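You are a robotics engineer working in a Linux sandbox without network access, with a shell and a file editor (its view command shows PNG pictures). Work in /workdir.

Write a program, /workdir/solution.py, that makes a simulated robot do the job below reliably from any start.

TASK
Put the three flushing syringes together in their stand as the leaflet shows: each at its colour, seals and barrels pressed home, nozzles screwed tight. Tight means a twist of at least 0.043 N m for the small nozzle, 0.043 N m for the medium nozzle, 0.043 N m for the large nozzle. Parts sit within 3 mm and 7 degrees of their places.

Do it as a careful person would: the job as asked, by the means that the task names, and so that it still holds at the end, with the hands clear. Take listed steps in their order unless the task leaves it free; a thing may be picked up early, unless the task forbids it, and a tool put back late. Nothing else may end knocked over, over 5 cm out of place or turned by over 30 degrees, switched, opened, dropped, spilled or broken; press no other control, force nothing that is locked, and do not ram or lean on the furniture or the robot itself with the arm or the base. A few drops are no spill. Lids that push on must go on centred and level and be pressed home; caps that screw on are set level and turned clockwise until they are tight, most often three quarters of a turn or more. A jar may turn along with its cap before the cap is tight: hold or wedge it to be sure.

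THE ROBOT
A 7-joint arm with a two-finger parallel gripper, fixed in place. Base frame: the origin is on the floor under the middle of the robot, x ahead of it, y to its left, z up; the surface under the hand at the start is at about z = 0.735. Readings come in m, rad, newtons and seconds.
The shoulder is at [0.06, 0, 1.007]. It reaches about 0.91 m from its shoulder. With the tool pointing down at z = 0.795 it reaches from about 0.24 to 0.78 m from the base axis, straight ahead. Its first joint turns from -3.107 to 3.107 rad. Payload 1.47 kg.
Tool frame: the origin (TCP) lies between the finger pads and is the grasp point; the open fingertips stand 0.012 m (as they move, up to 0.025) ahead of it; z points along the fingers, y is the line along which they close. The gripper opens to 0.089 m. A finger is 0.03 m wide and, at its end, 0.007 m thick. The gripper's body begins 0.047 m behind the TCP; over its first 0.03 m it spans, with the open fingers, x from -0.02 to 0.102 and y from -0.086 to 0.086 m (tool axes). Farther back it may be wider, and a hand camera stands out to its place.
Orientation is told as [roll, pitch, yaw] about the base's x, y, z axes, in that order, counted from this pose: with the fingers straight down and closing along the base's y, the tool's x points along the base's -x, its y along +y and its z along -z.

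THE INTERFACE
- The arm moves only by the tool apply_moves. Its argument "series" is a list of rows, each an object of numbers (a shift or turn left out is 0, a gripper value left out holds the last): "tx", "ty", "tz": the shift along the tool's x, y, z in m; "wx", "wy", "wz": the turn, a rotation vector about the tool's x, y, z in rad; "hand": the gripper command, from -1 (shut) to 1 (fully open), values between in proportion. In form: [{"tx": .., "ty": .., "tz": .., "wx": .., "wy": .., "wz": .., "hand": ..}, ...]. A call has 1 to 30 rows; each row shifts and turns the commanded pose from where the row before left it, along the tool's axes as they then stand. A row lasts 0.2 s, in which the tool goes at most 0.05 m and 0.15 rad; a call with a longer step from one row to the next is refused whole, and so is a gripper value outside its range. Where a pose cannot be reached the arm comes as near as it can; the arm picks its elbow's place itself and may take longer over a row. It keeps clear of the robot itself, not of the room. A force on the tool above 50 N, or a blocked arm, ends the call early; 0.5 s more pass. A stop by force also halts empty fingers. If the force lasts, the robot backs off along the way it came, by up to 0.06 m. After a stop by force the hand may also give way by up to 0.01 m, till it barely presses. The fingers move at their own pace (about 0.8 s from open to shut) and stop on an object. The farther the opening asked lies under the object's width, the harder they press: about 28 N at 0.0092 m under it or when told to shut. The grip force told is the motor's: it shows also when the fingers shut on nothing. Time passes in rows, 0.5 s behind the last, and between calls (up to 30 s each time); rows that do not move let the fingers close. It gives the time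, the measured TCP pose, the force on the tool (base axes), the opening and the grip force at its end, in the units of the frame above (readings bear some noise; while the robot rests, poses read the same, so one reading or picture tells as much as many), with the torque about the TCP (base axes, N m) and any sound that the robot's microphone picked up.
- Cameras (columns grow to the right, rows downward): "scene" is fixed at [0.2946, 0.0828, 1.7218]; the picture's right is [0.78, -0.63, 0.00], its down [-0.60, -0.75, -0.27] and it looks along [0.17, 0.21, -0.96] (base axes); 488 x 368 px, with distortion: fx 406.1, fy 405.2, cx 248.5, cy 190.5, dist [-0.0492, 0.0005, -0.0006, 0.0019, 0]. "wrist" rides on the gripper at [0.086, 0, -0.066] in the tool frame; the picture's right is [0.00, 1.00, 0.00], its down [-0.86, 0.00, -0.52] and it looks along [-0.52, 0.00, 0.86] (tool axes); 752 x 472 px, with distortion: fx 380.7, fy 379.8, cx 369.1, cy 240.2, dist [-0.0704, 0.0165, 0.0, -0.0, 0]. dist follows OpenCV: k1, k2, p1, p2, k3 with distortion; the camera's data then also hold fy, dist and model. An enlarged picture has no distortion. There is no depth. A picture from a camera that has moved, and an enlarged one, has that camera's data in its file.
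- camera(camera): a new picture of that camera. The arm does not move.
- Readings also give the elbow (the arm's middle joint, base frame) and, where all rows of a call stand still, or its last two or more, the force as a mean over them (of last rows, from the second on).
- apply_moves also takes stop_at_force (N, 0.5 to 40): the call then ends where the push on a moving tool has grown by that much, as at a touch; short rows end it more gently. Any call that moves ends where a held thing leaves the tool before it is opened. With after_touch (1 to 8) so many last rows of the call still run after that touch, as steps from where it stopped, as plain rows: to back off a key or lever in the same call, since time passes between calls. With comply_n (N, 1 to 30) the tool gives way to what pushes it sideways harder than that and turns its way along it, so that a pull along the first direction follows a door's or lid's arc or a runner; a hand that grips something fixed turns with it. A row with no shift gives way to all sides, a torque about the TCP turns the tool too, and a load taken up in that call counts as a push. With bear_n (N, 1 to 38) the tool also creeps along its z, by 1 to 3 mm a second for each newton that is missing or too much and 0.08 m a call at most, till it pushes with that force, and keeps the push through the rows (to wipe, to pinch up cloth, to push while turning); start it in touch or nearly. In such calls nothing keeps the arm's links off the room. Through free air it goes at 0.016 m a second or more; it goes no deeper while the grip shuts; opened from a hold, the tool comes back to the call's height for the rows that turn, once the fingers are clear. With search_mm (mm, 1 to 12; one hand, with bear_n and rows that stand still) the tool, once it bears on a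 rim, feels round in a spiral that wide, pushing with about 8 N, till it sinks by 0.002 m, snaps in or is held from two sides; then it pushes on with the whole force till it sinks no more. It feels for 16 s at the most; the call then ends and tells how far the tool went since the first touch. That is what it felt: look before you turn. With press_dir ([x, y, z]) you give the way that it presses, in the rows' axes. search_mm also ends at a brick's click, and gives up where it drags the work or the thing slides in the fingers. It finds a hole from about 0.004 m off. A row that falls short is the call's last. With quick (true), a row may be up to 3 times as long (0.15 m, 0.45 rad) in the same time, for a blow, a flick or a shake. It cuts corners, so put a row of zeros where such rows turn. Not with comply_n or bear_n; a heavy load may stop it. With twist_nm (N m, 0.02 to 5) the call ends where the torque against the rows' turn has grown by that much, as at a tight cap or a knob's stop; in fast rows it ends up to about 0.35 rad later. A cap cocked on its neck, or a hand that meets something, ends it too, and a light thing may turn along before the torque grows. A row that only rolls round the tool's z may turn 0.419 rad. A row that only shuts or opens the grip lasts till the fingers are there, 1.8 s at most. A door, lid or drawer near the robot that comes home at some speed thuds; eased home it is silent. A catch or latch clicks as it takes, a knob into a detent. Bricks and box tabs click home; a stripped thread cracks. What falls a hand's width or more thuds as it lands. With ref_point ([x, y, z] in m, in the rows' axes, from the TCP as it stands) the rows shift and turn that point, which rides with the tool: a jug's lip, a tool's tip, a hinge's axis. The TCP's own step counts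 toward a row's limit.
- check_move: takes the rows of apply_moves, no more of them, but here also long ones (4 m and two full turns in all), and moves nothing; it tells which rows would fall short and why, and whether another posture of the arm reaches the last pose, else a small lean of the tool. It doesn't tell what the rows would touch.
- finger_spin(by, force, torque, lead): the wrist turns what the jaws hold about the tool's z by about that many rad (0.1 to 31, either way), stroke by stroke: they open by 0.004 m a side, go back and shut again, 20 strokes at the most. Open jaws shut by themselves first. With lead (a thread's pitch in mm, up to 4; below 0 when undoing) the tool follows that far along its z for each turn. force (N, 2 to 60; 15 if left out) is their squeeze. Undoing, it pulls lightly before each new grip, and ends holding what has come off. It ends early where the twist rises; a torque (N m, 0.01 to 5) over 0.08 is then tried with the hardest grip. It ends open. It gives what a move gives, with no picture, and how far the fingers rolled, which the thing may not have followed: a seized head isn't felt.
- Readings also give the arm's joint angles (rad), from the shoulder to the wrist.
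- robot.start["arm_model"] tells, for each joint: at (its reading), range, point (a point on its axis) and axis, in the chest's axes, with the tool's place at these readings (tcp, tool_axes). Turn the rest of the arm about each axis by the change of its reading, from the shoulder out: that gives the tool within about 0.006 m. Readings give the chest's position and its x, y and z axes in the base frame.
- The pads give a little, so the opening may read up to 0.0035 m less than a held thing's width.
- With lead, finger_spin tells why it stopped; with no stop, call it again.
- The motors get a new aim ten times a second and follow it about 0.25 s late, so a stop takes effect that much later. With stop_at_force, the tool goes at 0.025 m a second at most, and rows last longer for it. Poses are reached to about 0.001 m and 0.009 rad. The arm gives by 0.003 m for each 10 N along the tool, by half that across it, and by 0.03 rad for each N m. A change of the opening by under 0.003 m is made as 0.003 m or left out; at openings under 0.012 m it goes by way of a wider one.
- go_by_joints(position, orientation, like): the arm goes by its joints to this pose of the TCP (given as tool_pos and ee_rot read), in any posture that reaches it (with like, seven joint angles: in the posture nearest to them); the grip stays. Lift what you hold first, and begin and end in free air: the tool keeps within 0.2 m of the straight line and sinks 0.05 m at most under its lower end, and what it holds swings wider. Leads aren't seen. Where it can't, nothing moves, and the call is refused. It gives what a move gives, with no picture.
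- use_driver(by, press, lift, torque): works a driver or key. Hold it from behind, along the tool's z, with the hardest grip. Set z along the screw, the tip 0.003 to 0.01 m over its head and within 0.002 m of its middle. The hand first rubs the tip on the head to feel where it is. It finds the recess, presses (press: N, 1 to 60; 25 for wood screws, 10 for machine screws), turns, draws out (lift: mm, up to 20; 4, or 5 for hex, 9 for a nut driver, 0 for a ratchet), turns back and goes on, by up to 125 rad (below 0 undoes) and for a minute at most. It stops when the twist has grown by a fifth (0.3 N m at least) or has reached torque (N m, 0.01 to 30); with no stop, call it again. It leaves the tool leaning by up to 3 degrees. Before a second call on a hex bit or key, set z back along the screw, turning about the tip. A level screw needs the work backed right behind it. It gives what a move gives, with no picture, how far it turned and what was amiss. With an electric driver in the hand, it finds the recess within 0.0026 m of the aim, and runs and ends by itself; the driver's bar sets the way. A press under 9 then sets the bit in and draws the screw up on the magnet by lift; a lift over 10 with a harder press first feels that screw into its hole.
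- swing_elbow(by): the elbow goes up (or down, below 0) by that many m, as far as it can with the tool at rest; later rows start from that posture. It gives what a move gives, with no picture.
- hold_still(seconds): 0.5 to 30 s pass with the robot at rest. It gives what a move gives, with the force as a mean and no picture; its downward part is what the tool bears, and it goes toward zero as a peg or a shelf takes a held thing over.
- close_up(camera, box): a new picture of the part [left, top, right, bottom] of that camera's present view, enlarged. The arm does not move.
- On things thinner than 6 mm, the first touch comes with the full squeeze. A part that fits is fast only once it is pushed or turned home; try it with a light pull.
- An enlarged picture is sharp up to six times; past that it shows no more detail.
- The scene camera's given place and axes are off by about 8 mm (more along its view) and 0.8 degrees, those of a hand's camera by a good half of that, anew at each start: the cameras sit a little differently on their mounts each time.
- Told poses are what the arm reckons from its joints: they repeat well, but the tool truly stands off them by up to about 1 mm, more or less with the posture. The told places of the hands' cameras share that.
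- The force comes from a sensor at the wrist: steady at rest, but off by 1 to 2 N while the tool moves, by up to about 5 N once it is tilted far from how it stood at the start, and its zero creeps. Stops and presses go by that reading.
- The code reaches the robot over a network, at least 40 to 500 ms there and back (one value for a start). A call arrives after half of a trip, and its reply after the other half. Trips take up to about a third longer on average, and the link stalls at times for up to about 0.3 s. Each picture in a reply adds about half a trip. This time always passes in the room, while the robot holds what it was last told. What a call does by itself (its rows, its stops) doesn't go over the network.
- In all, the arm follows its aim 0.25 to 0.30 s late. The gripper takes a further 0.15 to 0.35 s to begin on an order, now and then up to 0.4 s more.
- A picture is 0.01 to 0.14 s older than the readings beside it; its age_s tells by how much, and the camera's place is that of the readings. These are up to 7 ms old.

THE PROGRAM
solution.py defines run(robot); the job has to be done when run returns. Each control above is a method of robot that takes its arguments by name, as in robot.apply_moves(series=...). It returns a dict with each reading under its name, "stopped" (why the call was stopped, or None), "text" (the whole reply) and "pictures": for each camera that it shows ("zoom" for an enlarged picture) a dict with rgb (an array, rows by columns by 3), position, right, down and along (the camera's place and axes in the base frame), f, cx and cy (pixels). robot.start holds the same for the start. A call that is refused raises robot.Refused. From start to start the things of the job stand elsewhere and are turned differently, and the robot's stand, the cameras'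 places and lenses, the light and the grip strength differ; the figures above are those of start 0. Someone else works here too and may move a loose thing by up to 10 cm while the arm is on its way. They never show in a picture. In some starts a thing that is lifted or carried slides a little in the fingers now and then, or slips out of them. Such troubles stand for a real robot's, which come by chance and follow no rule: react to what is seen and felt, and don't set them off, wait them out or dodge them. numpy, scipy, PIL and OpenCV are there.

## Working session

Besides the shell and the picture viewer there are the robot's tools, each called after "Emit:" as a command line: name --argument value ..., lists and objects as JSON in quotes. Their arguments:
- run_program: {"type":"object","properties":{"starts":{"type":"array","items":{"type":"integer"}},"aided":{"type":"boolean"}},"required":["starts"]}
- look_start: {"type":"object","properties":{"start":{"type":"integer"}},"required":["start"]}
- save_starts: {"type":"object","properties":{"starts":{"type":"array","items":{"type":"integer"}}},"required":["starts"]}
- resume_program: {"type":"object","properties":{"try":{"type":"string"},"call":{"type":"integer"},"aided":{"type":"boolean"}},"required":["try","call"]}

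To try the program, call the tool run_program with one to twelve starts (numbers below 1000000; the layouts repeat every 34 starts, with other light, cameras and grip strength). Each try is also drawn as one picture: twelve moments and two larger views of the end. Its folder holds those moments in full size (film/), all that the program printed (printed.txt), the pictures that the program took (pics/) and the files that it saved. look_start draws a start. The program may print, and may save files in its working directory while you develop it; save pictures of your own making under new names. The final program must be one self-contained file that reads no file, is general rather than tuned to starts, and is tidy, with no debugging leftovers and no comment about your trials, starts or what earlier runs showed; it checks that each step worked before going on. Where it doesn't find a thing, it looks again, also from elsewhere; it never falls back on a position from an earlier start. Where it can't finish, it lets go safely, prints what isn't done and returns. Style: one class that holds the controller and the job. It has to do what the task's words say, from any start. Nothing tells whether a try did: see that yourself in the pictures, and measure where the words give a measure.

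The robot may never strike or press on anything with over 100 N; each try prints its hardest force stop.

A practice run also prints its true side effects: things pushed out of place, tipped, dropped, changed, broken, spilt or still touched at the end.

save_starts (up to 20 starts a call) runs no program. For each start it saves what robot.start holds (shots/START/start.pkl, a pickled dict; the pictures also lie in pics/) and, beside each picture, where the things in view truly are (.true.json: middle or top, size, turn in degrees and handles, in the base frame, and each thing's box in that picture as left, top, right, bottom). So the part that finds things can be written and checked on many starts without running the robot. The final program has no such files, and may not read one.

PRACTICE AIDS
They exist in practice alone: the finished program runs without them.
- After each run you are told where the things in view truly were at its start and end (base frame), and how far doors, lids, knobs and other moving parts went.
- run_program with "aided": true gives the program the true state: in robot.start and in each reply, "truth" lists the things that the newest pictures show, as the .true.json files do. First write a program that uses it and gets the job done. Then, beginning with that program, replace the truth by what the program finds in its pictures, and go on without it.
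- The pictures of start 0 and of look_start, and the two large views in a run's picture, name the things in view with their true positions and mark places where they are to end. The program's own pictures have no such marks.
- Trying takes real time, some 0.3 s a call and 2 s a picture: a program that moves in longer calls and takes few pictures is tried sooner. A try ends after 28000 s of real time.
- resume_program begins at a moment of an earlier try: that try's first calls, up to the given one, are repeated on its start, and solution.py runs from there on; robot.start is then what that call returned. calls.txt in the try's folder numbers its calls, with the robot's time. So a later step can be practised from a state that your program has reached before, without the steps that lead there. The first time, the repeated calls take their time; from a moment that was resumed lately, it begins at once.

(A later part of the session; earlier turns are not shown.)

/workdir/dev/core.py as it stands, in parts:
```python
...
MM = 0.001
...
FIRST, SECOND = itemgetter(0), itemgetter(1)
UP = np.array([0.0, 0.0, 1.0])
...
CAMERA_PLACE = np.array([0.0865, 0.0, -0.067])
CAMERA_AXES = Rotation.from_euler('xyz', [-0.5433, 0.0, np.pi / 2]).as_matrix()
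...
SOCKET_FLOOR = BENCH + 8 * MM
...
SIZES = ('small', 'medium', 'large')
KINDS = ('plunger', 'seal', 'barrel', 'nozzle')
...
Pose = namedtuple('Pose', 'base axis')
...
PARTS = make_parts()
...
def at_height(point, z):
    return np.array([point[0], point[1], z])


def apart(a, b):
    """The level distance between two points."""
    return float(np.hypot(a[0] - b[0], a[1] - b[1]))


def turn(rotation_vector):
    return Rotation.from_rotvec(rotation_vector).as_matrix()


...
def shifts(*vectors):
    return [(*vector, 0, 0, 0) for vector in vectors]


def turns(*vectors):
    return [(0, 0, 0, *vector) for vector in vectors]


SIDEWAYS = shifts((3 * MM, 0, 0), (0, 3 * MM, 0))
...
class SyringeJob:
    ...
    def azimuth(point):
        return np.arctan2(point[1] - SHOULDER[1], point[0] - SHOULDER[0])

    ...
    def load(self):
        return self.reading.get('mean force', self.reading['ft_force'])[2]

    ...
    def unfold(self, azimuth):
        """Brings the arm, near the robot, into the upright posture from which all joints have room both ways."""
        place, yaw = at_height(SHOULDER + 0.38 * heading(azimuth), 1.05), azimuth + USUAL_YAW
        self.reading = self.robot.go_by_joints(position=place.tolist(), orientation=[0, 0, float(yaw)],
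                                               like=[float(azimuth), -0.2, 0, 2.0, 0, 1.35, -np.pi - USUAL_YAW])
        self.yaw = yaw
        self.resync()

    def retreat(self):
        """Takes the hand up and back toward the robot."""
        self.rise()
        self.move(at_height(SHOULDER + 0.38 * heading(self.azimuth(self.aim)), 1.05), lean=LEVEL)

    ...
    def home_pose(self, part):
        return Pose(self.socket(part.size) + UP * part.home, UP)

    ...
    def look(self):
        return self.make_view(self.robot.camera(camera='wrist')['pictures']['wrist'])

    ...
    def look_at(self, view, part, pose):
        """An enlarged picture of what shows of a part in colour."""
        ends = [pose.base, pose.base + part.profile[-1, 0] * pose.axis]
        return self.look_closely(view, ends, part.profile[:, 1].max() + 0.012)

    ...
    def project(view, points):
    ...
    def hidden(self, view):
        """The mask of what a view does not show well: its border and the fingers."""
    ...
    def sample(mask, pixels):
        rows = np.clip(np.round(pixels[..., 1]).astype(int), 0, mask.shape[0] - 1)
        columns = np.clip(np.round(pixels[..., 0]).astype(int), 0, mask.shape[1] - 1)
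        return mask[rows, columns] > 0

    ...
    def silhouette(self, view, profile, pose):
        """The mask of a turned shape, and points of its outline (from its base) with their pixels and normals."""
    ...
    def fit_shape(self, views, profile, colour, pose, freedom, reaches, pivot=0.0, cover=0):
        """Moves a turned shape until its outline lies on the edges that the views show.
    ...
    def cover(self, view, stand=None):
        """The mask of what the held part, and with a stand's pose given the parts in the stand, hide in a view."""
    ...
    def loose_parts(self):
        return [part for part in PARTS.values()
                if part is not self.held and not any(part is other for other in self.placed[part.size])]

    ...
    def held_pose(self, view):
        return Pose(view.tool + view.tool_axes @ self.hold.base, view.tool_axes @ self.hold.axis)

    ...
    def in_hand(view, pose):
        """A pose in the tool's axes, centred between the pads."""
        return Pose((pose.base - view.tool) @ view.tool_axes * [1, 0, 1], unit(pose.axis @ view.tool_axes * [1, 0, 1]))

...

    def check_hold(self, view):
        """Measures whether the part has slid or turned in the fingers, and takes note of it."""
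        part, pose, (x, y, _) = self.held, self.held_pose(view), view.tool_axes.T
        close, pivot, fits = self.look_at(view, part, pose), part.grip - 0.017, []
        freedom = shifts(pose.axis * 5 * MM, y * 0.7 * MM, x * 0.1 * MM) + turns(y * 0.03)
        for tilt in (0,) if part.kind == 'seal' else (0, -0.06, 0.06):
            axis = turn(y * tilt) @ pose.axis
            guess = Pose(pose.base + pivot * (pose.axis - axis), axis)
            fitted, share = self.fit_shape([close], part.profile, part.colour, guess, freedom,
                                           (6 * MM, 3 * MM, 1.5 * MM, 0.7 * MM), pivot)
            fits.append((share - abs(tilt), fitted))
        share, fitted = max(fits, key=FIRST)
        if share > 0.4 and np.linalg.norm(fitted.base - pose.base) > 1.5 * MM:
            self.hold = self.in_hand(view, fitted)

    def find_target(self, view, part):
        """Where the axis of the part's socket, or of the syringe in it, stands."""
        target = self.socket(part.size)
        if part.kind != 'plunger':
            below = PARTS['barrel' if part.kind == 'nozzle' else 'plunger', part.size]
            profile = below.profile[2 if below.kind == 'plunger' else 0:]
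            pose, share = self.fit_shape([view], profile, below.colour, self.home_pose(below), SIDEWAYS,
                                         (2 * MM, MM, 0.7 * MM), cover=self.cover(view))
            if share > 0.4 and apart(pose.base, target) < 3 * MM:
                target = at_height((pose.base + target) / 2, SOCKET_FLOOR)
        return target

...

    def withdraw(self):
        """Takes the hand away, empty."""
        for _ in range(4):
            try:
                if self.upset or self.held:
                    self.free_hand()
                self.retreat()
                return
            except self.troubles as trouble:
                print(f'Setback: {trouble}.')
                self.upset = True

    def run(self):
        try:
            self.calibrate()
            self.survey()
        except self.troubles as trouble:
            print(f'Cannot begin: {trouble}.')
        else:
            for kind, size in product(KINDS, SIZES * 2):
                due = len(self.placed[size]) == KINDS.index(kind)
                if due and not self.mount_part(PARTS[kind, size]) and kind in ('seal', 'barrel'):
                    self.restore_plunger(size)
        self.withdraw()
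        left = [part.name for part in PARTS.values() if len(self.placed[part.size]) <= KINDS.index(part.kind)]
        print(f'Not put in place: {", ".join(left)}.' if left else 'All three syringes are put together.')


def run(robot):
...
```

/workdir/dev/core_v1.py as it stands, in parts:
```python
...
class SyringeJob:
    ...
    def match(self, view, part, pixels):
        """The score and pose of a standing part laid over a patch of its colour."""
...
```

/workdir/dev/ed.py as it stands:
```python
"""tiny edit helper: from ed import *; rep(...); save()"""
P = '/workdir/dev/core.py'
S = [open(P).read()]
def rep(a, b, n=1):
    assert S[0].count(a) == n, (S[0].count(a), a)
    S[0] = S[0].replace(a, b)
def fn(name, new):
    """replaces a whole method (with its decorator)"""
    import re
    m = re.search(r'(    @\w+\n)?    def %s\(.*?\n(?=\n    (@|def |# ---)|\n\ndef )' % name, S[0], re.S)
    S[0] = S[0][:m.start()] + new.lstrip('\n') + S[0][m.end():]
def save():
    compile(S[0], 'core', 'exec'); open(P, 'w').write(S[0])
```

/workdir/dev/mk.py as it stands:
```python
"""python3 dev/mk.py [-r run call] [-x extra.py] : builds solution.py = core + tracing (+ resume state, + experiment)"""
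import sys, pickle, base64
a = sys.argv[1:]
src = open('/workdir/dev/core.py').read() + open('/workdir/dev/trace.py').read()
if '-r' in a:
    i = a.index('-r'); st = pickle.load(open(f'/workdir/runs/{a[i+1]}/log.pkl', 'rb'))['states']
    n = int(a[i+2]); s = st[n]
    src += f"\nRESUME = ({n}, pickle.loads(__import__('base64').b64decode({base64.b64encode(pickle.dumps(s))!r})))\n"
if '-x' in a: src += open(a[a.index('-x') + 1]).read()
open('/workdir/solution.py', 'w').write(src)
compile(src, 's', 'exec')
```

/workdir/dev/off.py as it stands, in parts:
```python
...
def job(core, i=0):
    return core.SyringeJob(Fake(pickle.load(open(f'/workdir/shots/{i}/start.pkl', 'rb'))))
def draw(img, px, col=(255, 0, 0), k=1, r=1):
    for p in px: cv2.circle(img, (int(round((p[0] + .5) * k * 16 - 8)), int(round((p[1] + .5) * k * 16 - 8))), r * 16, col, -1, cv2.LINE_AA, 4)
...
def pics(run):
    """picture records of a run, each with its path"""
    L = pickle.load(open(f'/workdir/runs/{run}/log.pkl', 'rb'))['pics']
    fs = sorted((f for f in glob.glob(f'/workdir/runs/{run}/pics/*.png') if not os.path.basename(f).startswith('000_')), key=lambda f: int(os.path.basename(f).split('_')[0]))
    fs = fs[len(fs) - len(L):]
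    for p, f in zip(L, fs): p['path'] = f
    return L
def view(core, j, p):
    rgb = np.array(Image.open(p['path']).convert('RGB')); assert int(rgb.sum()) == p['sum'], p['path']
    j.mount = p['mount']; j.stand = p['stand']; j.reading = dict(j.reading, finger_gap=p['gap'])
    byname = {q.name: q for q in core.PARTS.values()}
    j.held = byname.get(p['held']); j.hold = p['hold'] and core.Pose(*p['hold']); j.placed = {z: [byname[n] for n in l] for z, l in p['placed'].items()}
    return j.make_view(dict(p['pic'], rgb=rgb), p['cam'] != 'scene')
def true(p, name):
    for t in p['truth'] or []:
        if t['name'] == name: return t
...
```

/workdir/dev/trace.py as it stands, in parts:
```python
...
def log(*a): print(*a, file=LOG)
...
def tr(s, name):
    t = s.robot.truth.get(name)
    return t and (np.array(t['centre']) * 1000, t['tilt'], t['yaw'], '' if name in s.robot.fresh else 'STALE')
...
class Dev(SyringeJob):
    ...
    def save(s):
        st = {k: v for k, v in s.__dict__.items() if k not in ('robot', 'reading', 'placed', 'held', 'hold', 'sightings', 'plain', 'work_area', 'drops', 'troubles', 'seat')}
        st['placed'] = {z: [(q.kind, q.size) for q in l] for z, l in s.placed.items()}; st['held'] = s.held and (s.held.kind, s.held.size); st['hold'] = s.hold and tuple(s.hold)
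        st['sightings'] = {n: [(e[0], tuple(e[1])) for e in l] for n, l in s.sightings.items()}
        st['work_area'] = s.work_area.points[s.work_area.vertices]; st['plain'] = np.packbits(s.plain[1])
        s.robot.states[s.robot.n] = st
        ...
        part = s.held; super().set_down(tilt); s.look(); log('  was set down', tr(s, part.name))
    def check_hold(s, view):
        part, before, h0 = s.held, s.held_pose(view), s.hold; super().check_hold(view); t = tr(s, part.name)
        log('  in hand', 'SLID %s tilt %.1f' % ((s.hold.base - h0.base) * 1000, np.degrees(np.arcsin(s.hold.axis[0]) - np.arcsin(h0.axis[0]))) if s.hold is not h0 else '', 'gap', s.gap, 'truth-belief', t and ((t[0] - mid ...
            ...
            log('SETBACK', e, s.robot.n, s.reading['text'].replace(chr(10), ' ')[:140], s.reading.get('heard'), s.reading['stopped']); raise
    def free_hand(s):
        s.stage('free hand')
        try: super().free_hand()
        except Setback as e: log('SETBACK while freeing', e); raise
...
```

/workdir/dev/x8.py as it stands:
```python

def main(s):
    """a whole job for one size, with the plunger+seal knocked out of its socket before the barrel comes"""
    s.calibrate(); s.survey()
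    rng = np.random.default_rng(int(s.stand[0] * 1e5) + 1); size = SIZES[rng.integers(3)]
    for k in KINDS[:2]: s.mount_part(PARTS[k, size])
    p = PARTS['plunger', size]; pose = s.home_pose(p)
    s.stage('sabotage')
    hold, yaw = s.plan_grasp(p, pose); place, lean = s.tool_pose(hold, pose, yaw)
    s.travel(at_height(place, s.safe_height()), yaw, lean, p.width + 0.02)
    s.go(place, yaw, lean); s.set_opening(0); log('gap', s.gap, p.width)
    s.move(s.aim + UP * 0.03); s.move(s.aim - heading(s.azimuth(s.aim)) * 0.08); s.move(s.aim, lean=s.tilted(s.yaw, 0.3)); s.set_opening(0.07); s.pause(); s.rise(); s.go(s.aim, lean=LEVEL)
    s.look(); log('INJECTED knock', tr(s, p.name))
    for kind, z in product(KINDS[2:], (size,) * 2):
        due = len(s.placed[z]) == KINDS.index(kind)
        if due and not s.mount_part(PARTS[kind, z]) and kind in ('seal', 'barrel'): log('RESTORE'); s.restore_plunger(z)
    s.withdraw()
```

```bash
cd /workdir; cat dev/t_hold3.py; cat dev/off.py | head -50; nproc; for k in seal barrel nozzle; do for z in small medium large; do echo -n "$z $k: "; cat runs/03[13]_*/trace.txt runs/026_*/trace.txt | sed 's/array//g' | python3 -c "
import sys,re,numpy as np
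t=sys.stdin.read().split('== #')
a=[np.hypot(*[float(v) for v in re.findall(r'target \(\(\[.*?\]\), \(\[(.*?)\]',s)[0].split(',')[:2]]) for s in t if re.match(r'\d+ t\d+ seat $z $k',s)]
print(np.round(np.sort(a)[[0,9,18,27,-5,-4,-3,-2,-1]]*2,1), 'unused', sum(x==0 for x in a))"; done; done
```

```text
import off, numpy as np, sys, glob, os, core
from core import *
from multiprocessing import Pool
np.set_printoptions(precision=2, suppress=True, linewidth=200)
runs = [os.path.basename(r) for r in sorted(glob.glob('/workdir/runs/026*'))]
def one(run):
    j = off.job(core); L = off.pics(run); rng = np.random.default_rng(len(L)); out = []
    for p in L:
        if p['cam'] == 'zoom' and p['tag'].split()[0] == 'seat' and p['held']:
            v = off.view(core, j, p); h0 = j.hold; part = j.held; axes = v.tool_axes
            for trial in range(3):
                dz, a = (rng.uniform(1, 8) * MM, np.radians(rng.uniform(-5, 5))) if trial else (0, 0); piv = 0.017 * UP; R = turn([0, a, 0])
                j.hold = Pose(piv + R @ (h0.base - piv) - UP * dz, R @ h0.axis); pose = j.held_pose(v)
                sliding = shifts(pose.axis * 5 * MM, axes[:, 1] * 0.7 * MM); rich = sliding + turns(axes[:, 1] * 0.03) + shifts(axes[:, 0] * 0.1 * MM); pv = part.grip - 0.017; RE = (6 * MM, 3 * MM, 1.5 * MM, 0.7 * MM)
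                F = lambda q, f: j.fit_shape([v], part.profile, part.colour, q, f, RE, pivot=pv)
                (slid, share), (turned, better) = F(pose, sliding), F(pose, rich)
                old = (turned if better > share + 0.15 else slid) if np.linalg.norm(slid.base - pose.base) > 1.5 * MM and max(share, better) > 0.4 else pose
                only = turned if np.linalg.norm(turned.base - pose.base) > 1.5 * MM and better > 0.4 else pose
                fits = [(better + 0.05, turned)]
                for t in (-0.06, 0.06):
                    ax = turn(axes[:, 1] * t) @ pose.axis; q, s = F(Pose(pose.base + pv * (pose.axis - ax), ax), rich); fits.append((s, q))
                s, q = max(fits, key=FIRST); multi = q if np.linalg.norm(q.base - pose.base) > 1.5 * MM and s > 0.4 else pose
                row = [KINDS.index(part.kind), trial > 0]
                for q in (old, only, multi):
                    h = j.in_hand(v, q); row += [(h.base - h0.base)[0] * 1000, (h.base - h0.base)[2] * 1000, np.degrees(np.arcsin(h.axis[0]) - np.arcsin(h0.axis[0]))]
                out.append(row)
    return out
if __name__ == '__main__':
    R = np.array(sum(Pool(2).map(one, runs), []))
    for t in (0, 1):
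        for k in range(4):
            r = R[(R[:, 0] == k) & (R[:, 1] == t)][:, 2:]
            print(t, KINDS[k][:4], len(r), ' | '.join('rms %s x>1.3: %d max %s' % (np.sqrt((r[:, i:i + 3] ** 2).mean(0)).round(1), (abs(r[:, i]) > 1.3).sum(), abs(r[:, i:i + 3]).max(0).round(1)) for i in (0, 3, 6)))
"""offline helpers"""
import sys, json, pickle, glob, numpy as np, cv2
sys.path.insert(0, '/workdir/dev')
from PIL import Image
def load_pic(path):
    d = json.load(open(path.replace('.png', '.json'))); d['rgb'] = np.array(Image.open(path).convert('RGB')); return d
class Fake:
    Refused = RuntimeError
    def __init__(s, start): s.start = start
def job(core, i=0):
    return core.SyringeJob(Fake(pickle.load(open(f'/workdir/shots/{i}/start.pkl', 'rb'))))
def draw(img, px, col=(255, 0, 0), k=1, r=1):
    for p in px: cv2.circle(img, (int(round((p[0] + .5) * k * 16 - 8)), int(round((p[1] + .5) * k * 16 - 8))), r * 16, col, -1, cv2.LINE_AA, 4)
import os, re
def pics(run):
    """picture records of a run, each with its path"""
    L = pickle.load(open(f'/workdir/runs/{run}/log.pkl', 'rb'))['pics']
    fs = sorted((f for f in glob.glob(f'/workdir/runs/{run}/pics/*.png') if not os.path.basename(f).startswith('000_')), key=lambda f: int(os.path.basename(f).split('_')[0]))
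    fs = fs[len(fs) - len(L):]
    for p, f in zip(L, fs): p['path'] = f
    return L
def view(core, j, p):
    rgb = np.array(Image.open(p['path']).convert('RGB')); assert int(rgb.sum()) == p['sum'], p['path']
    j.mount = p['mount']; j.stand = p['stand']; j.reading = dict(j.reading, finger_gap=p['gap'])
    byname = {q.name: q for q in core.PARTS.values()}
    j.held = byname.get(p['held']); j.hold = p['hold'] and core.Pose(*p['hold']); j.placed = {z: [byname[n] for n in l] for z, l in p['placed'].items()}
    return j.make_view(dict(p['pic'], rgb=rgb), p['cam'] != 'scene')
def true(p, name):
    for t in p['truth'] or []:
        if t['name'] == name: return t
def area(core, j, L):
    P = {t['name']: t['centre'][:2] for p in L if p['tag'] == 'survey' for t in p['truth'] or [] if t['name'].split()[-1] in core.KINDS + ('stand',)}
    j.work_area = core.ConvexHull(list(P.values()))
2
small seal: [0.1 0.6 0.8 0.9 0.9 1.  1.  1.1 1.5] unused 0
medium seal: [0.1 0.6 0.7 0.9 1.  1.  1.1 1.1 1.2] unused 0
large seal: [0.2 0.5 0.6 0.8 1.  1.  1.  1.2 1.4] unused 0
small barrel: [0.1 0.2 0.3 0.4 0.5 0.5 0.5 0.6 0.8] unused 0
medium barrel: [0.  0.2 0.4 0.5 0.6 0.7 0.7 0.7 0.7] unused 0
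large barrel: [0.1 0.2 0.4 0.5 0.6 0.7 0.8 0.8 0.9] unused 0
small nozzle: [0.3 0.7 0.8 1.3 1.5 1.8 1.8 1.9 2.3] unused 0
medium nozzle: [0.3 0.6 0.8 0.9 0.9 0.9 1.  1.1 1.3] unused 0
large nozzle: [0.1 0.6 0.7 0.9 1.  1.1 1.1 1.1 1.2] unused 0
```

```bash
cd /workdir; cat > dev/t_tg2.py <<'E'
import sys, pickle, glob, re, numpy as np
sys.path.insert(0, '/workdir/dev')
from core import *
np.set_printoptions(precision=2, suppress=True, linewidth=200)
rows = {}
for d in sorted(sum([glob.glob(f'runs/{p}*') for p in ('026', '031', '033')], [])):
    L = pickle.load(open(d + '/log.pkl', 'rb'))['pics']
    for sec in open(d + '/trace.txt').read().split('== #'):
        m = re.match(r'(\d+) t\d+ seat (\w+) (\w+)', sec)
        if not m or m.group(3) == 'plunger' or 'SLID' in sec: continue
        n0, size, kind = m.groups(); part = PARTS[kind, size]
        tg, off_ = [np.array([float(v) for v in t.split(',')]) for t in re.findall(r'target \(array\(\[(.*?)\]\), array\(\[(.*?)\]', sec)[0]]
        n = int(re.findall(r'#(\d+) t\d+ \{.stop_at_force', sec)[0]); need = []
        for p in L:
            if int(n0) < p['n'] < n and p['cam'] == 'wrist':
                pic = p['pic']; u, _, v = np.linalg.svd(np.array([pic['right'], pic['down'], pic['along']]).T); ta = u @ v @ CAMERA_AXES.T
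                tool = np.array(pic['position']) - ta @ CAMERA_PLACE; mid = tool + ta @ (p['hold'][0] + p['hold'][1] * part.height / 2)
                T = {t['name']: np.array(t['centre']) for t in p['truth']}; b = T.get(size + (' barrel' if kind == 'nozzle' else ' plunger'))
                if b is not None and part.name in T: need.append((b - (T[part.name] - mid)) * 1000 - (tg - off_))
        if need:
            R = turn(UP * np.arctan2(-ta[1, 0], -ta[0, 0]))
            rows.setdefault((kind, size), []).append([*(np.mean(need, 0) @ R)[:2], *(2 * off_ @ R)[:2]])
for k, a in rows.items():
    a = np.array(a); print(k, len(a), 'need mean', a[:, :2].mean(0), 'fit mean', a[:, 2:].mean(0), 'sd', a[:, 2:].std(0), 'rms for w=0,.5,1', [np.sqrt(((a[:, :2] - w * a[:, 2:]) ** 2).mean(0)) for w in (0, .5, 1)])
E
python3 dev/t_tg2.py | sed 's/array//g'
```

```text
('seal', 'small') 36 need mean [-0.18 -0.12] fit mean [-0.55 -0.05] sd [0.37 0.33] rms for w=0,.5,1 [([0.71, 0.65]), ([0.61, 0.57]), ([0.68, 0.52])]
('seal', 'medium') 35 need mean [-0.45 -0.03] fit mean [-0.43 -0.03] sd [0.33 0.46] rms for w=0,.5,1 [([0.81, 0.71]), ([0.61, 0.54]), ([0.49, 0.43])]
('seal', 'large') 36 need mean [-0.27 -0.25] fit mean [-0.07 -0.21] sd [0.46 0.45] rms for w=0,.5,1 [([0.74, 0.72]), ([0.62, 0.54]), ([0.59, 0.43])]
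('barrel', 'small') 33 need mean [0.17 0.33] fit mean [-0.21  0.02] sd [0.2  0.19] rms for w=0,.5,1 [([0.68, 0.67]), ([0.66, 0.62]), ([0.68, 0.58])]
('barrel', 'medium') 31 need mean [0.   0.19] fit mean [-0.27  0.1 ] sd [0.19 0.27] rms for w=0,.5,1 [([0.64, 0.67]), ([0.61, 0.57]), ([0.63, 0.49])]
('barrel', 'large') 34 need mean [0.25 0.08] fit mean [-0.19  0.04] sd [0.18 0.31] rms for w=0,.5,1 [([0.67, 0.59]), ([0.66, 0.48]), ([0.68, 0.4 ])]
('nozzle', 'small') 34 need mean [ 0.42 -0.14] fit mean [ 0.38 -0.37] sd [0.35 0.86] rms for w=0,.5,1 [([0.69, 0.57]), ([0.51, 0.52]), ([0.4, 0.8])]
('nozzle', 'medium') 36 need mean [0.46 0.19] fit mean [0.57 0.28] sd [0.29 0.32] rms for w=0,.5,1 [([0.82, 0.62]), ([0.61, 0.53]), ([0.52, 0.52])]
('nozzle', 'large') 35 need mean [0.48 0.27] fit mean [0.51 0.25] sd [0.33 0.43] rms for w=0,.5,1 [([0.74, 0.63]), ([0.55, 0.49]), ([0.48, 0.45])]
```

```bash
cd /workdir/dev; cat > t_tg3.py <<'E'
import off, core, numpy as np, cv2
from core import *
from PIL import Image
tiles = []
for run in ('033_start81', '033_start85', '033_start104'):
    j = off.job(core); L = off.pics(run)
    ps = [p for p in L if p['tag'] == 'seat small nozzle']; i = [k for k, p in enumerate(ps) if p['cam'] == 'zoom'][0]
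    v = off.view(core, j, ps[i - 1]); j.stand = ps[i]['stand']; below = PARTS['barrel', 'small']; cover = j.cover(v)
    pose, share = j.fit_shape([v], below.profile, below.colour, j.home_pose(below), SIDEWAYS, (2 * MM, MM, 0.7 * MM), cover=cover)
    c = j.project(v, pose.base).astype(int); k = 5; x0, y0 = c[0] - 45, c[1] - 45
    img = cv2.resize(v.rgb[y0:y0 + 90, x0:x0 + 90], None, fx=k, fy=k, interpolation=cv2.INTER_CUBIC)
    for q, col in ((j.home_pose(below), (255, 255, 0)), (pose, (255, 0, 0))):
        px = j.silhouette(v, below.profile, q)[2]; px = px[~j.sample(j.hidden(v) | cover, px)]
        off.draw(img, px - [x0, y0], col, k, 2)
    tiles.append(img); print(run, share, (pose.base - j.home_pose(below).base) * 1000)
Image.fromarray(np.hstack(tiles)).save('/workdir/dev/tg.png')
E
python3 t_tg3.py
```

```text
033_start81 0.68 [ 0.14237086 -2.26047542  0.        ]
033_start85 0.7631578947368421 [0.08968846 1.82733682 0.        ]
033_start104 0.7792207792207793 [ 0.4038644  -1.88722244  0.        ]
```

View /workdir/dev/tg.png

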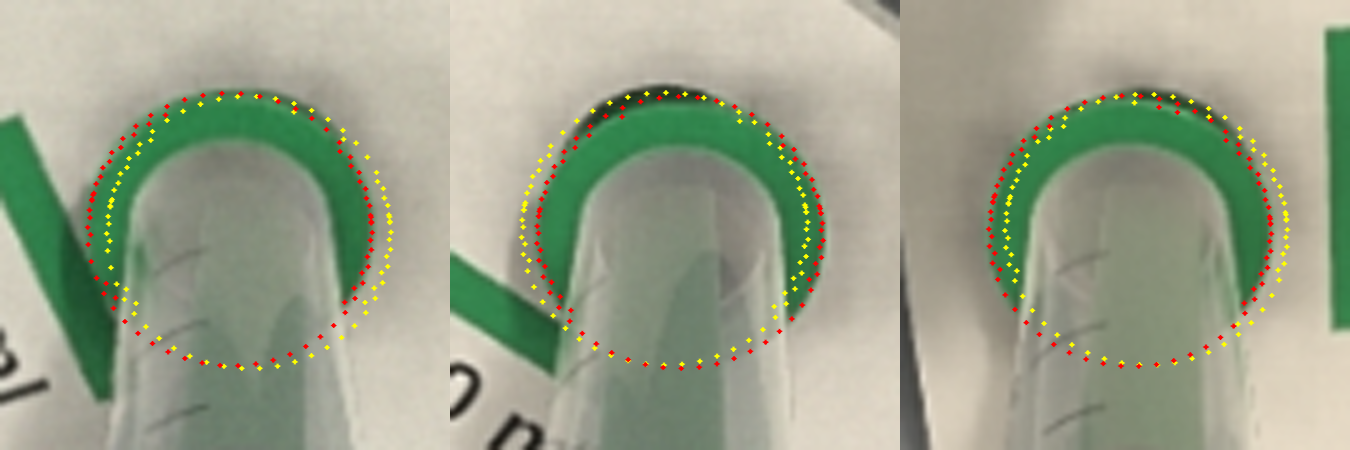

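```bash
cd /workdir/dev; cat > t_hold4.py <<'E'
import off, numpy as np, sys, glob, os, core, pickle
from core import *
from multiprocessing import Pool
runs = [os.path.basename(r) for p in ('031', '033') for r in sorted(glob.glob(f'/workdir/runs/{p}*'))]
def one(run):
    j = off.job(core); L = off.pics(run); rng = np.random.default_rng(len(L)); out = []; done = set()
    for i, p in enumerate(L):
        if p['cam'] == 'zoom' and p['tag'].split()[0] == 'seat' and p['held'] and p['tag'] not in done:
            done.add(p['tag']); v = off.view(core, j, p); h0 = j.hold; part = j.held; x, y, _ = v.tool_axes.T
            t = off.true(L[i - 1], part.name); q = j.held_pose(v)
            real = (np.array(t['centre']) - q.base - q.axis * part.height / 2) @ v.tool_axes * 1000 if t else np.zeros(3)
            for trial in range(2):
                dz, a = (rng.uniform(2, 7) * MM * rng.choice([1, 1, -1]), np.radians(rng.uniform(-3, 3))) if trial else (0, 0); piv = 0.017 * UP; R = turn([0, a, 0])
                j.hold = Pose(piv + R @ (h0.base - piv) - UP * dz, R @ h0.axis); pose = j.held_pose(v); pivot = part.grip - 0.017
                rel = lambda f: (*((j.in_hand(v, f).base - h0.base) * 1000)[[0, 2]], np.degrees(np.arcsin(j.in_hand(v, f).axis[0]) - np.arcsin(h0.axis[0])))
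                freedom = shifts(pose.axis * 5 * MM, y * 0.7 * MM, x * 0.1 * MM) + turns(y * 0.03); fits = []
                for tilt in (0, -0.06, 0.06):
                    axis = turn(y * tilt) @ pose.axis; guess = Pose(pose.base + pivot * (pose.axis - axis), axis)
                    f, share = j.fit_shape([v], part.profile, part.colour, guess, freedom, (6 * MM, 3 * MM, 1.5 * MM, 0.7 * MM), pivot); fits.append((share, *rel(f)))
                f, share = j.fit_shape([v], part.profile, part.colour, pose, freedom, (1.2 * MM, 0.7 * MM), pivot); fits.append((share, *rel(f)))
                f, share = j.fit_shape([v], part.profile, part.colour, pose, freedom[:3], (6 * MM, 3 * MM, 1.5 * MM, 0.7 * MM), pivot); fits.append((share, *rel(f)))
                out.append(dict(run=run, name=part.name, trial=trial, real=real, start=rel(pose), fits=np.array(fits)))
    return out
if __name__ == '__main__':
    pickle.dump(sum(Pool(2).map(one, runs), []), open('hold4.pkl', 'wb'))
E
time python3 t_hold4.py; cat > t_hold5.py <<'E'
import pickle, numpy as np
np.set_printoptions(precision=2, suppress=True, linewidth=200)
D = pickle.load(open('hold4.pkl', 'rb'))
def pick(d, bonus, tiltcost=0):
    f = d['fits']; s0 = np.array(d['start']); seal = 'seal' in d['name']
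    b = np.array(bonus, float) + f[:, 0] - tiltcost * abs(f[:, 3] - s0[2])
    if seal: b[1:3] = -9
    k = b.argmax()
    return f[k, 1:] if f[k, 0] > 0.4 and np.hypot(*(f[k, 1:3] - s0[:2])) > 1.5 else s0
for name, a in dict(cur=([0, -.06, -.06, -9, -9],), near=([0, -.06, -.06, .05, -9],), near_slide=([0, -.06, -.06, .05, .05],), tc=([0, -.03, -.03, .05, .03], 0.02), two=([-9, -9, -9, .05, 0],), three=([0, -9, -9, .05, .03], 0.02)).items():
    for trial in (0, 1):
        line = ''
        for kind in ('plunger', 'seal', 'barrel', 'nozzle'):
            E = np.array([pick(d, *a) for d in D if kind in d['name'] and d['trial'] == trial and abs(d['real'][2]) < 1.6])
            line += ' | %s x>1.3:%d z>2:%d t>3:%d' % (kind[:3], (abs(E[:, 0]) > 1.3).sum(), (abs(E[:, 1]) > 2).sum(), (abs(E[:, 2]) > 3).sum())
        print('%-10s' % name, trial, line)
for d in D:
    if d['trial'] == 0 and abs(d['real'][2]) >= 1.6: print(d['run'], d['name'], d['real'], pick(d, [0, -.06, -.06, -9, -9]), pick(d, [0, -.03, -.03, .05, .03], 0.02))
E
python3 t_hold5.py
```

```text
cur        0  | plu x>1.3:0 z>2:1 t>3:0 | sea x>1.3:0 z>2:0 t>3:0 | bar x>1.3:1 z>2:0 t>3:0 | noz x>1.3:1 z>2:0 t>3:1
cur        1  | plu x>1.3:2 z>2:3 t>3:0 | sea x>1.3:0 z>2:2 t>3:7 | bar x>1.3:1 z>2:0 t>3:0 | noz x>1.3:0 z>2:0 t>3:6
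near       0  | plu x>1.3:0 z>2:0 t>3:0 | sea x>1.3:0 z>2:0 t>3:0 | bar x>1.3:1 z>2:0 t>3:0 | noz x>1.3:0 z>2:0 t>3:0
near       1  | plu x>1.3:13 z>2:17 t>3:0 | sea x>1.3:0 z>2:2 t>3:7 | bar x>1.3:1 z>2:0 t>3:0 | noz x>1.3:0 z>2:0 t>3:6
near_slide 0  | plu x>1.3:0 z>2:0 t>3:0 | sea x>1.3:0 z>2:0 t>3:0 | bar x>1.3:1 z>2:0 t>3:0 | noz x>1.3:0 z>2:0 t>3:0
near_slide 1  | plu x>1.3:13 z>2:15 t>3:0 | sea x>1.3:0 z>2:1 t>3:2 | bar x>1.3:1 z>2:0 t>3:0 | noz x>1.3:0 z>2:0 t>3:3
tc         0  | plu x>1.3:0 z>2:0 t>3:0 | sea x>1.3:0 z>2:0 t>3:0 | bar x>1.3:1 z>2:0 t>3:0 | noz x>1.3:0 z>2:0 t>3:0
tc         1  | plu x>1.3:13 z>2:14 t>3:0 | sea x>1.3:0 z>2:1 t>3:2 | bar x>1.3:1 z>2:0 t>3:0 | noz x>1.3:0 z>2:0 t>3:2
two        0  | plu x>1.3:0 z>2:0 t>3:0 | sea x>1.3:0 z>2:0 t>3:0 | bar x>1.3:1 z>2:0 t>3:0 | noz x>1.3:0 z>2:0 t>3:0
two        1  | plu x>1.3:39 z>2:39 t>3:0 | sea x>1.3:0 z>2:1 t>3:0 | bar x>1.3:1 z>2:0 t>3:0 | noz x>1.3:1 z>2:0 t>3:15
three      0  | plu x>1.3:0 z>2:0 t>3:0 | sea x>1.3:0 z>2:0 t>3:0 | bar x>1.3:1 z>2:0 t>3:0 | noz x>1.3:0 z>2:0 t>3:0
three      1  | plu x>1.3:14 z>2:14 t>3:0 | sea x>1.3:0 z>2:1 t>3:2 | bar x>1.3:1 z>2:0 t>3:0 | noz x>1.3:0 z>2:0 t>3:2
031_start71 small seal [-0.09  0.99 -2.47] [-0. -0. -0.] [-0. -0. -0.]
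031_start71 medium barrel [0.85 1.17 3.34] [ 1.42  2.66 -1.07] [ 1.45  2.62 -1.09]
031_start71 large nozzle [ 0.79  1.34 -4.68] [ 0.19 -3.56 -0.87] [ 0.19 -3.56 -0.87]
031_start78 medium plunger [-1.74 -0.62  2.86] [-0.35  2.87  0.2 ] [-0.11  2.94  0.  ]
031_start79 large plunger [0.49 1.2  3.79] [ 1.7   3.91 -1.  ] [ 1.7   3.91 -1.  ]
031_start79 medium barrel [-0.54  0.77  6.3 ] [ 0.31  5.28 -0.22] [ 0.32  5.27 -0.22]
033_start102 medium barrel [-0.31  1.65  2.13] [ 0.  0. -0.] [ 0.  0. -0.]
033_start71 large plunger [0.7  0.47 4.13] [ 1.02  3.49 -0.6 ] [ 1.01  3.47 -0.59]
033_start71 medium barrel [1.7  0.65 3.87] [ 1.86  3.37 -1.37] [ 1.84  3.41 -1.36]
033_start71 small nozzle [0.32 1.1  1.78] [ 0.16  2.25 -0.74] [0.08 2.02 0.  ]
033_start81 medium plunger [ 0.46 -0.94  4.19] [ 1.03  4.09 -0.73] [ 1.03  4.09 -0.73]
033_start81 large plunger [ 1.05 -0.2   3.02] [ 1.58  3.02 -0.94] [ 1.58  3.02 -0.94]
033_start82 small barrel [-0.52  1.25  2.33] [-0.1   1.75  0.09] [-0.11  1.75  0.09]
033_start83 medium nozzle [-0.04 -0.8   1.64] [-0. -0. -0.] [-0. -0. -0.]
real	0m59.755s
user	1m29.345s
sys	0m1.252s
```

```bash
cd /workdir/dev; python3 - <<'E'
import re
s = open('t_hold5.py').read()
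s = re.sub(r"dict\(cur=.*\)\.items", "dict(cur=([0, -.06, -.06, -9, -9],), t1=([0, -.03, -.03, -9, -9], .0175), t2=([0, 0, 0, -9, -9], .03), t3=([0, -.03, -.03, -9, 0], .0175), t4=([0, -.02, -.02, -9, 0], .03), one=([0, -9, -9, -9, -9],)).items", s)
exec(s.split("for d in D:\n    if d['trial'] == 0")[0])
for d in D:
    if d['trial'] == 0 and abs(pick(d, [0, -.06, -.06, -9, -9])[2]) > 3: print(d['run'], d['name'], d['fits'])
E
```

```text
cur        0  | plu x>1.3:0 z>2:1 t>3:0 | sea x>1.3:0 z>2:0 t>3:0 | bar x>1.3:1 z>2:0 t>3:0 | noz x>1.3:1 z>2:0 t>3:1
cur        1  | plu x>1.3:2 z>2:3 t>3:0 | sea x>1.3:0 z>2:2 t>3:7 | bar x>1.3:1 z>2:0 t>3:0 | noz x>1.3:0 z>2:0 t>3:6
t1         0  | plu x>1.3:0 z>2:1 t>3:0 | sea x>1.3:0 z>2:0 t>3:0 | bar x>1.3:1 z>2:0 t>3:0 | noz x>1.3:1 z>2:0 t>3:1
t1         1  | plu x>1.3:2 z>2:3 t>3:0 | sea x>1.3:0 z>2:2 t>3:7 | bar x>1.3:1 z>2:0 t>3:0 | noz x>1.3:0 z>2:0 t>3:6
t2         0  | plu x>1.3:0 z>2:1 t>3:0 | sea x>1.3:0 z>2:0 t>3:0 | bar x>1.3:1 z>2:0 t>3:0 | noz x>1.3:0 z>2:0 t>3:0
t2         1  | plu x>1.3:2 z>2:4 t>3:0 | sea x>1.3:0 z>2:2 t>3:7 | bar x>1.3:1 z>2:0 t>3:0 | noz x>1.3:0 z>2:0 t>3:5
t3         0  | plu x>1.3:0 z>2:1 t>3:0 | sea x>1.3:0 z>2:0 t>3:0 | bar x>1.3:1 z>2:0 t>3:0 | noz x>1.3:0 z>2:0 t>3:0
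t3         1  | plu x>1.3:4 z>2:3 t>3:0 | sea x>1.3:0 z>2:1 t>3:3 | bar x>1.3:1 z>2:0 t>3:0 | noz x>1.3:0 z>2:0 t>3:3
t4         0  | plu x>1.3:0 z>2:0 t>3:0 | sea x>1.3:0 z>2:0 t>3:0 | bar x>1.3:1 z>2:0 t>3:0 | noz x>1.3:0 z>2:0 t>3:0
t4         1  | plu x>1.3:6 z>2:4 t>3:0 | sea x>1.3:0 z>2:1 t>3:3 | bar x>1.3:1 z>2:0 t>3:0 | noz x>1.3:0 z>2:0 t>3:2
one        0  | plu x>1.3:0 z>2:1 t>3:0 | sea x>1.3:0 z>2:0 t>3:0 | bar x>1.3:1 z>2:0 t>3:0 | noz x>1.3:1 z>2:0 t>3:1
one        1  | plu x>1.3:1 z>2:2 t>3:0 | sea x>1.3:0 z>2:2 t>3:7 | bar x>1.3:1 z>2:0 t>3:0 | noz x>1.3:0 z>2:0 t>3:11
033_start83 small nozzle [[ 0.5   1.61 -1.58 -7.87]
 [ 0.4  -0.09 -3.54  0.41]
 [ 0.54  1.84 -1.38 -9.06]
 [ 0.66 -0.13  0.29  0.63]
 [ 0.58 -0.04  0.34 -0.  ]]
```

```bash
cd /workdir/dev && python3 - <<'E'
from ed import *
fn('check_hold', '''
    def check_hold(self, view):
        """Measures whether the part has slid or turned in the fingers, and takes note of it."""
        part, pose, (x, y, _) = self.held, self.held_pose(view), view.tool_axes.T
        close, pivot, fits = self.look_at(view, part, pose), part.grip - 0.017, []
        sliding = shifts(pose.axis * 5 * MM, y * 0.7 * MM, x * 0.1 * MM)
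        tilts = (0,) if part.kind == 'seal' else (0, -0.06, 0.06)
        for tilt, freedom in [(0, sliding), *product(tilts, [sliding + turns(y * 0.03)])]:
            axis = turn(y * tilt) @ pose.axis
            guess = Pose(pose.base + pivot * (pose.axis - axis), axis)
            fitted, share = self.fit_shape([close], part.profile, part.colour, guess, freedom,
                                           (6 * MM, 3 * MM, 1.5 * MM, 0.7 * MM), pivot)
            fits.append((share - abs(tilt) / 2 - np.linalg.norm(fitted.axis - pose.axis), fitted))
        score, fitted = max(fits, key=FIRST)
        if score > 0.35 and np.linalg.norm(fitted.base - pose.base) > 1.5 * MM:
            self.hold = self.in_hand(view, fitted)
''')
rep("""            if share > 0.4 and apart(pose.base, target) < 3 * MM:
                target = at_height((pose.base + target) / 2, SOCKET_FLOOR)
""", """            if share > 0.4 and apart(pose.base, target) < 1.6 * MM:
                target = target + at_height(pose.base - target, 0) * (0.8 if below.kind == 'plunger' else 0.45)
""")
fn('withdraw', '''
    def withdraw(self):
        """Takes the hand away, empty, to where its camera has the stand in view."""
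        for _ in range(4):
            try:
                if self.upset or self.held:
                    self.free_hand()
                self.retreat()
                self.unfold(self.azimuth(self.aim if self.stand is None else self.stand))
                return
            except self.troubles as trouble:
                print(f'Setback: {trouble}.')
                self.upset = True

    def shows_at_home(self, part):
        """Whether the hand camera sees a part in its final place."""
        home = self.home_pose(part)
        pose, share = self.fit_shape([self.look_at(self.look(), part, home)], part.profile, part.colour, home,
                                     SIDEWAYS, (4 * MM, 2 * MM, MM))
        return share > 0.4 and apart(pose.base, home.base) < 4 * MM

    def report(self):
        """Tells what is not done, from the steps that were taken and a last look at each syringe's top."""
        left = [f'the {part.name} is not in its place' for part in self.loose_parts()]
        left += [f'the {size} syringe does not show in its place' for size in SIZES
                 if len(self.placed[size]) == len(KINDS) and not self.shows_at_home(PARTS['nozzle', size])]
        print(f'Not done: {"; ".join(left)}.' if left else 'All three syringes are put together.')
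''')
rep("""        left = [part.name for part in PARTS.values() if len(self.placed[part.size]) <= KINDS.index(part.kind)]
        print(f'Not put in place: {", ".join(left)}.' if left else 'All three syringes are put together.')
""", """        self.report()
""")
save()
E
cat >> x8.py <<'E'
    s.report()
E
python3 - <<'E'
p='/workdir/dev/trace.py'; s=open(p).read()
s=s.replace("    def free_hand(s):","""    def shows_at_home(s, part):
        home = s.home_pose(part); pose, share = s.fit_shape([s.look_at(s.look(), part, home)], part.profile, part.colour, home, SIDEWAYS, (4 * MM, 2 * MM, MM))
        log('  FINAL', part.name, round(share, 2), (pose.base - home.base) * 1000, [tr(s, part.size + ' ' + k) for k in KINDS]); return super().shows_at_home(part)
    def free_hand(s):""")
open(p,'w').write(s)
E
cd ..; python3 dev/mk.py -x dev/x8.py
```

```text
(no output)
```

Emit:
run_program --starts '[105,106,107,108]' --aided true

```text
start 105: the program ran to its end; ended at 932 s after 660 calls; force stops 0; side effects: none; picture: runs/034_start105/film.png
truly, at the start (base frame, m): syringe stand middle [0.436, 0.372, 0.745], turned -104.0 degrees; small plunger middle [0.232, 0.544, 0.789], turned -52.0 degrees; medium plunger middle [0.173, 0.498, 0.795], turned -52.0 degrees; large plunger middle [0.291, 0.59, 0.801], turned -52.0 degrees; small seal middle [0.341, 0.527, 0.745], turned -52.0 degrees; small barrel middle [0.597, 0.095, 0.788], turned -38.0 degrees; small nozzle middle [0.581, 0.203, 0.758], turned -38.0 degrees; medium seal middle [0.282, 0.481, 0.745], turned -52.0 degrees; medium barrel middle [0.689, 0.214, 0.793], turned -38.0 degrees; medium nozzle middle [0.535, 0.143, 0.758], turned -38.0 degrees; large seal middle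 [0.222, 0.435, 0.745], turned -52.0 degrees; large barrel middle [0.643, 0.155, 0.8], turned -38.0 degrees; large nozzle middle [0.627, 0.262, 0.758], turned -38.0 degrees; plunger tray middle [0.257, 0.513, 0.739], turned -52.0 degrees
truly, at the end (base frame, m): syringe stand middle [0.436, 0.372, 0.745], turned -104.0 degrees; small plunger middle [0.232, 0.544, 0.789], turned -52.0 degrees; medium plunger middle [0.443, 0.369, 0.799], turned -84.0 degrees; large plunger middle [0.291, 0.59, 0.801], turned -52.0 degrees; small seal middle [0.341, 0.527, 0.745], turned -52.0 degrees; small barrel middle [0.597, 0.095, 0.788], turned -38.0 degrees; small nozzle middle [0.581, 0.203, 0.758], turned -38.0 degrees; medium seal middle [0.443, 0.369, 0.855], turned -135.0 degrees; medium barrel middle [0.443, 0.369, 0.82], turned -17.0 degrees; medium nozzle middle [0.443, 0.369, 0.885], turned -12.0 degrees; large seal middle [0.223, 0.435, 0.745], turned -52.0 degrees; large barrel middle [0.643, 0.155, 0.8], turned -38.0 degrees; large nozzle middle [0.627, 0.262, 0.758], turned -38.0 degrees; plunger tray middle [0.257, 0.513, 0.739], turned -52.0 degrees; barrel tray middle [0.613, 0.178, 0.739], turned -38.0 degrees
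Setback: the medium barrel does not go into its place.
Setback: the medium barrel does not go into its place.
Setback: the medium barrel does not go into its place.
Not done: the small plunger is not in its place; the small seal is not in its place; the small barrel is not in its place; the small nozzle is not in its place; the large plunger is not in its place; the large seal is not in its place; the large barrel is not in its place; the large nozzle is not in its place.

start 106: the program ran to its end; ended at 828 s after 578 calls; force stops 0; side effects: none; picture: runs/034_start106/film.png
truly, at the start (base frame, m): syringe stand middle [0.449, 0.391, 0.745], turned 47.0 degrees; small plunger middle [0.284, 0.563, 0.789], turned -56.0 degrees; medium plunger middle [0.222, 0.521, 0.795], turned -56.0 degrees; large plunger middle [0.346, 0.605, 0.801], turned -56.0 degrees; small seal middle [0.391, 0.539, 0.745], turned -56.0 degrees; small barrel middle [0.57, 0.115, 0.788], turned -62.0 degrees; small nozzle middle [0.6, 0.219, 0.758], turned -62.0 degrees; medium seal middle [0.329, 0.497, 0.745], turned -56.0 degrees; medium barrel middle [0.703, 0.185, 0.793], turned -62.0 degrees; medium nozzle middle [0.534, 0.184, 0.758], turned -62.0 degrees; large seal middle [0.267, 0.455, 0.745], turned -56.0 degrees; large barrel middle [0.637, 0.15, 0.8], turned -62.0 degrees; large nozzle middle [0.667, 0.254, 0.758], turned -62.0 degrees; barrel tray middle [0.619, 0.184, 0.739], turned -62.0 degrees
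truly, at the end (base frame, m): syringe stand middle [0.449, 0.391, 0.745], turned 47.0 degrees; small plunger middle [0.284, 0.563, 0.789], turned -56.0 degrees; medium plunger middle [0.222, 0.521, 0.795], turned -56.0 degrees; large plunger middle [0.502, 0.458, 0.805], turned -79.0 degrees; small seal middle [0.391, 0.539, 0.745], turned -56.0 degrees; small barrel middle [0.57, 0.115, 0.788], turned -62.0 degrees; small nozzle middle [0.6, 0.219, 0.758], turned -62.0 degrees; medium seal middle [0.329, 0.497, 0.745], turned -56.0 degrees; medium barrel middle [0.703, 0.185, 0.793], turned -62.0 degrees; medium nozzle middle [0.534, 0.184, 0.758], turned -62.0 degrees; large seal middle [0.502, 0.458, 0.868], turned -138.0 degrees; large barrel middle [0.502, 0.458, 0.827], turned -44.0 degrees; large nozzle middle [0.502, 0.458, 0.898], turned -19.0 degrees; plunger tray middle [0.306, 0.53, 0.739], turned -56.0 degrees; barrel tray middle [0.619, 0.184, 0.739], turned -62.0 degrees
Setback: the large barrel does not go into its place.
Setback: the large barrel does not go into its place.
Setback: the large barrel does not go into its place.
Not done: the small plunger is not in its place; the small seal is not in its place; the small barrel is not in its place; the small nozzle is not in its place; the medium plunger is not in its place; the medium seal is not in its place; the medium barrel is not in its place; the medium nozzle is not in its place.

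start 107: the program ran to its end; ended at 813 s after 585 calls; force stops 0; side effects: none; picture: runs/034_start107/film.png
truly, at the start (base frame, m): syringe stand middle [0.545, 0.378, 0.745], turned -107.0 degrees; small plunger middle [0.332, 0.544, 0.789], turned -41.0 degrees; medium plunger middle [0.282, 0.488, 0.795], turned -41.0 degrees; large plunger middle [0.381, 0.6, 0.801], turned -41.0 degrees; small seal middle [0.441, 0.547, 0.745], turned -41.0 degrees; small barrel middle [0.694, 0.081, 0.788], turned -30.0 degrees; small nozzle middle [0.664, 0.185, 0.758], turned -30.0 degrees; medium seal middle [0.392, 0.491, 0.745], turned -41.0 degrees; medium barrel middle [0.769, 0.211, 0.793], turned -30.0 degrees; medium nozzle middle [0.627, 0.119, 0.758], turned -30.0 degrees; large seal middle [0.342, 0.435, 0.745], turned -41.0 degrees; large barrel middle [0.732, 0.146, 0.8], turned -30.0 degrees; large nozzle middle [0.701, 0.25, 0.758], turned -30.0 degrees; plunger tray middle [0.362, 0.518, 0.739], turned -41.0 degrees
truly, at the end (base frame, m): syringe stand middle [0.545, 0.378, 0.745], turned -107.0 degrees; small plunger middle [0.332, 0.544, 0.789], turned -41.0 degrees; medium plunger middle [0.552, 0.376, 0.799], turned -77.0 degrees; large plunger middle [0.381, 0.6, 0.801], turned -41.0 degrees; small seal middle [0.441, 0.547, 0.745], turned -41.0 degrees; small barrel middle [0.694, 0.081, 0.788], turned -30.0 degrees; small nozzle middle [0.664, 0.185, 0.758], turned -30.0 degrees; medium seal middle [0.552, 0.376, 0.855], turned -141.0 degrees; medium barrel middle [0.552, 0.376, 0.82], turned -17.0 degrees; medium nozzle middle [0.552, 0.376, 0.885], turned -12.0 degrees; large seal middle [0.342, 0.435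, 0.745], turned -41.0 degrees; large barrel middle [0.732, 0.146, 0.8], turned -30.0 degrees; large nozzle middle [0.701, 0.25, 0.758], turned -30.0 degrees; plunger tray middle [0.362, 0.518, 0.739], turned -41.0 degrees
Setback: the medium barrel does not go into its place.
Setback: the medium barrel does not go into its place.
Setback: the medium barrel does not go into its place.
Not done: the small plunger is not in its place; the small seal is not in its place; the small barrel is not in its place; the small nozzle is not in its place; the large plunger is not in its place; the large seal is not in its place; the large barrel is not in its place; the large nozzle is not in its place.

start 108: the program ran to its end; ended at 1082 s after 632 calls; force stops 0; side effects: none; picture: runs/034_start108/film.png
truly, at the start (base frame, m): syringe stand middle [0.549, 0.399, 0.745], turned 108.0 degrees; small plunger middle [0.308, 0.573, 0.789], turned -49.0 degrees; medium plunger middle [0.251, 0.524, 0.795], turned -49.0 degrees; large plunger middle [0.364, 0.622, 0.801], turned -49.0 degrees; small seal middle [0.417, 0.561, 0.745], turned -49.0 degrees; small barrel middle [0.706, 0.052, 0.788], turned -33.0 degrees; small nozzle middle [0.681, 0.157, 0.758], turned -33.0 degrees; medium seal middle [0.36, 0.512, 0.745], turned -49.0 degrees; medium barrel middle [0.787, 0.179, 0.793], turned -33.0 degrees; medium nozzle middle [0.64, 0.094, 0.758], turned -33.0 degrees; large seal middle [0.303, 0.463, 0.745], turned -49.0 degrees; large barrel middle [0.746, 0.115, 0.8], turned -33.0 degrees; large nozzle middle [0.721, 0.221, 0.758], turned -33.0 degrees; barrel tray middle [0.714, 0.136, 0.739], turned -33.0 degrees
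truly, at the end (base frame, m): syringe stand middle [0.549, 0.399, 0.745], turned 108.0 degrees; small plunger middle [0.308, 0.573, 0.789], turned -49.0 degrees; medium plunger middle [0.251, 0.524, 0.795], turned -49.0 degrees; large plunger middle [0.514, 0.476, 0.805], turned 108.0 degrees; small seal middle [0.417, 0.562, 0.745], turned -49.0 degrees; small barrel middle [0.706, 0.052, 0.788], turned -33.0 degrees; small nozzle middle [0.681, 0.157, 0.758], turned -33.0 degrees; medium seal middle [0.36, 0.512, 0.745], turned -49.0 degrees; medium barrel middle [0.787, 0.179, 0.793], turned -33.0 degrees; medium nozzle middle [0.64, 0.094, 0.758], turned -33.0 degrees; large seal middle [0.514, 0.476, 0.868], turned 45.0 degrees; large barrel middle [0.514, 0.476, 0.827], turned 4.0 degrees; large nozzle middle [0.514, 0.476, 0.898], turned -15.0 degrees; plunger tray middle [0.334, 0.543, 0.739], turned -49.0 degrees
Setback: the hand did not get to the large seal.
Setback: the large barrel does not go into its place.
Setback: the large barrel does not go into its place.
Setback: the large barrel does not go into its place.
Not done: the small plunger is not in its place; the small seal is not in its place; the small barrel is not in its place; the small nozzle is not in its place; the medium plunger is not in its place; the medium seal is not in its place; the medium barrel is not in its place; the medium nozzle is not in its place.
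```

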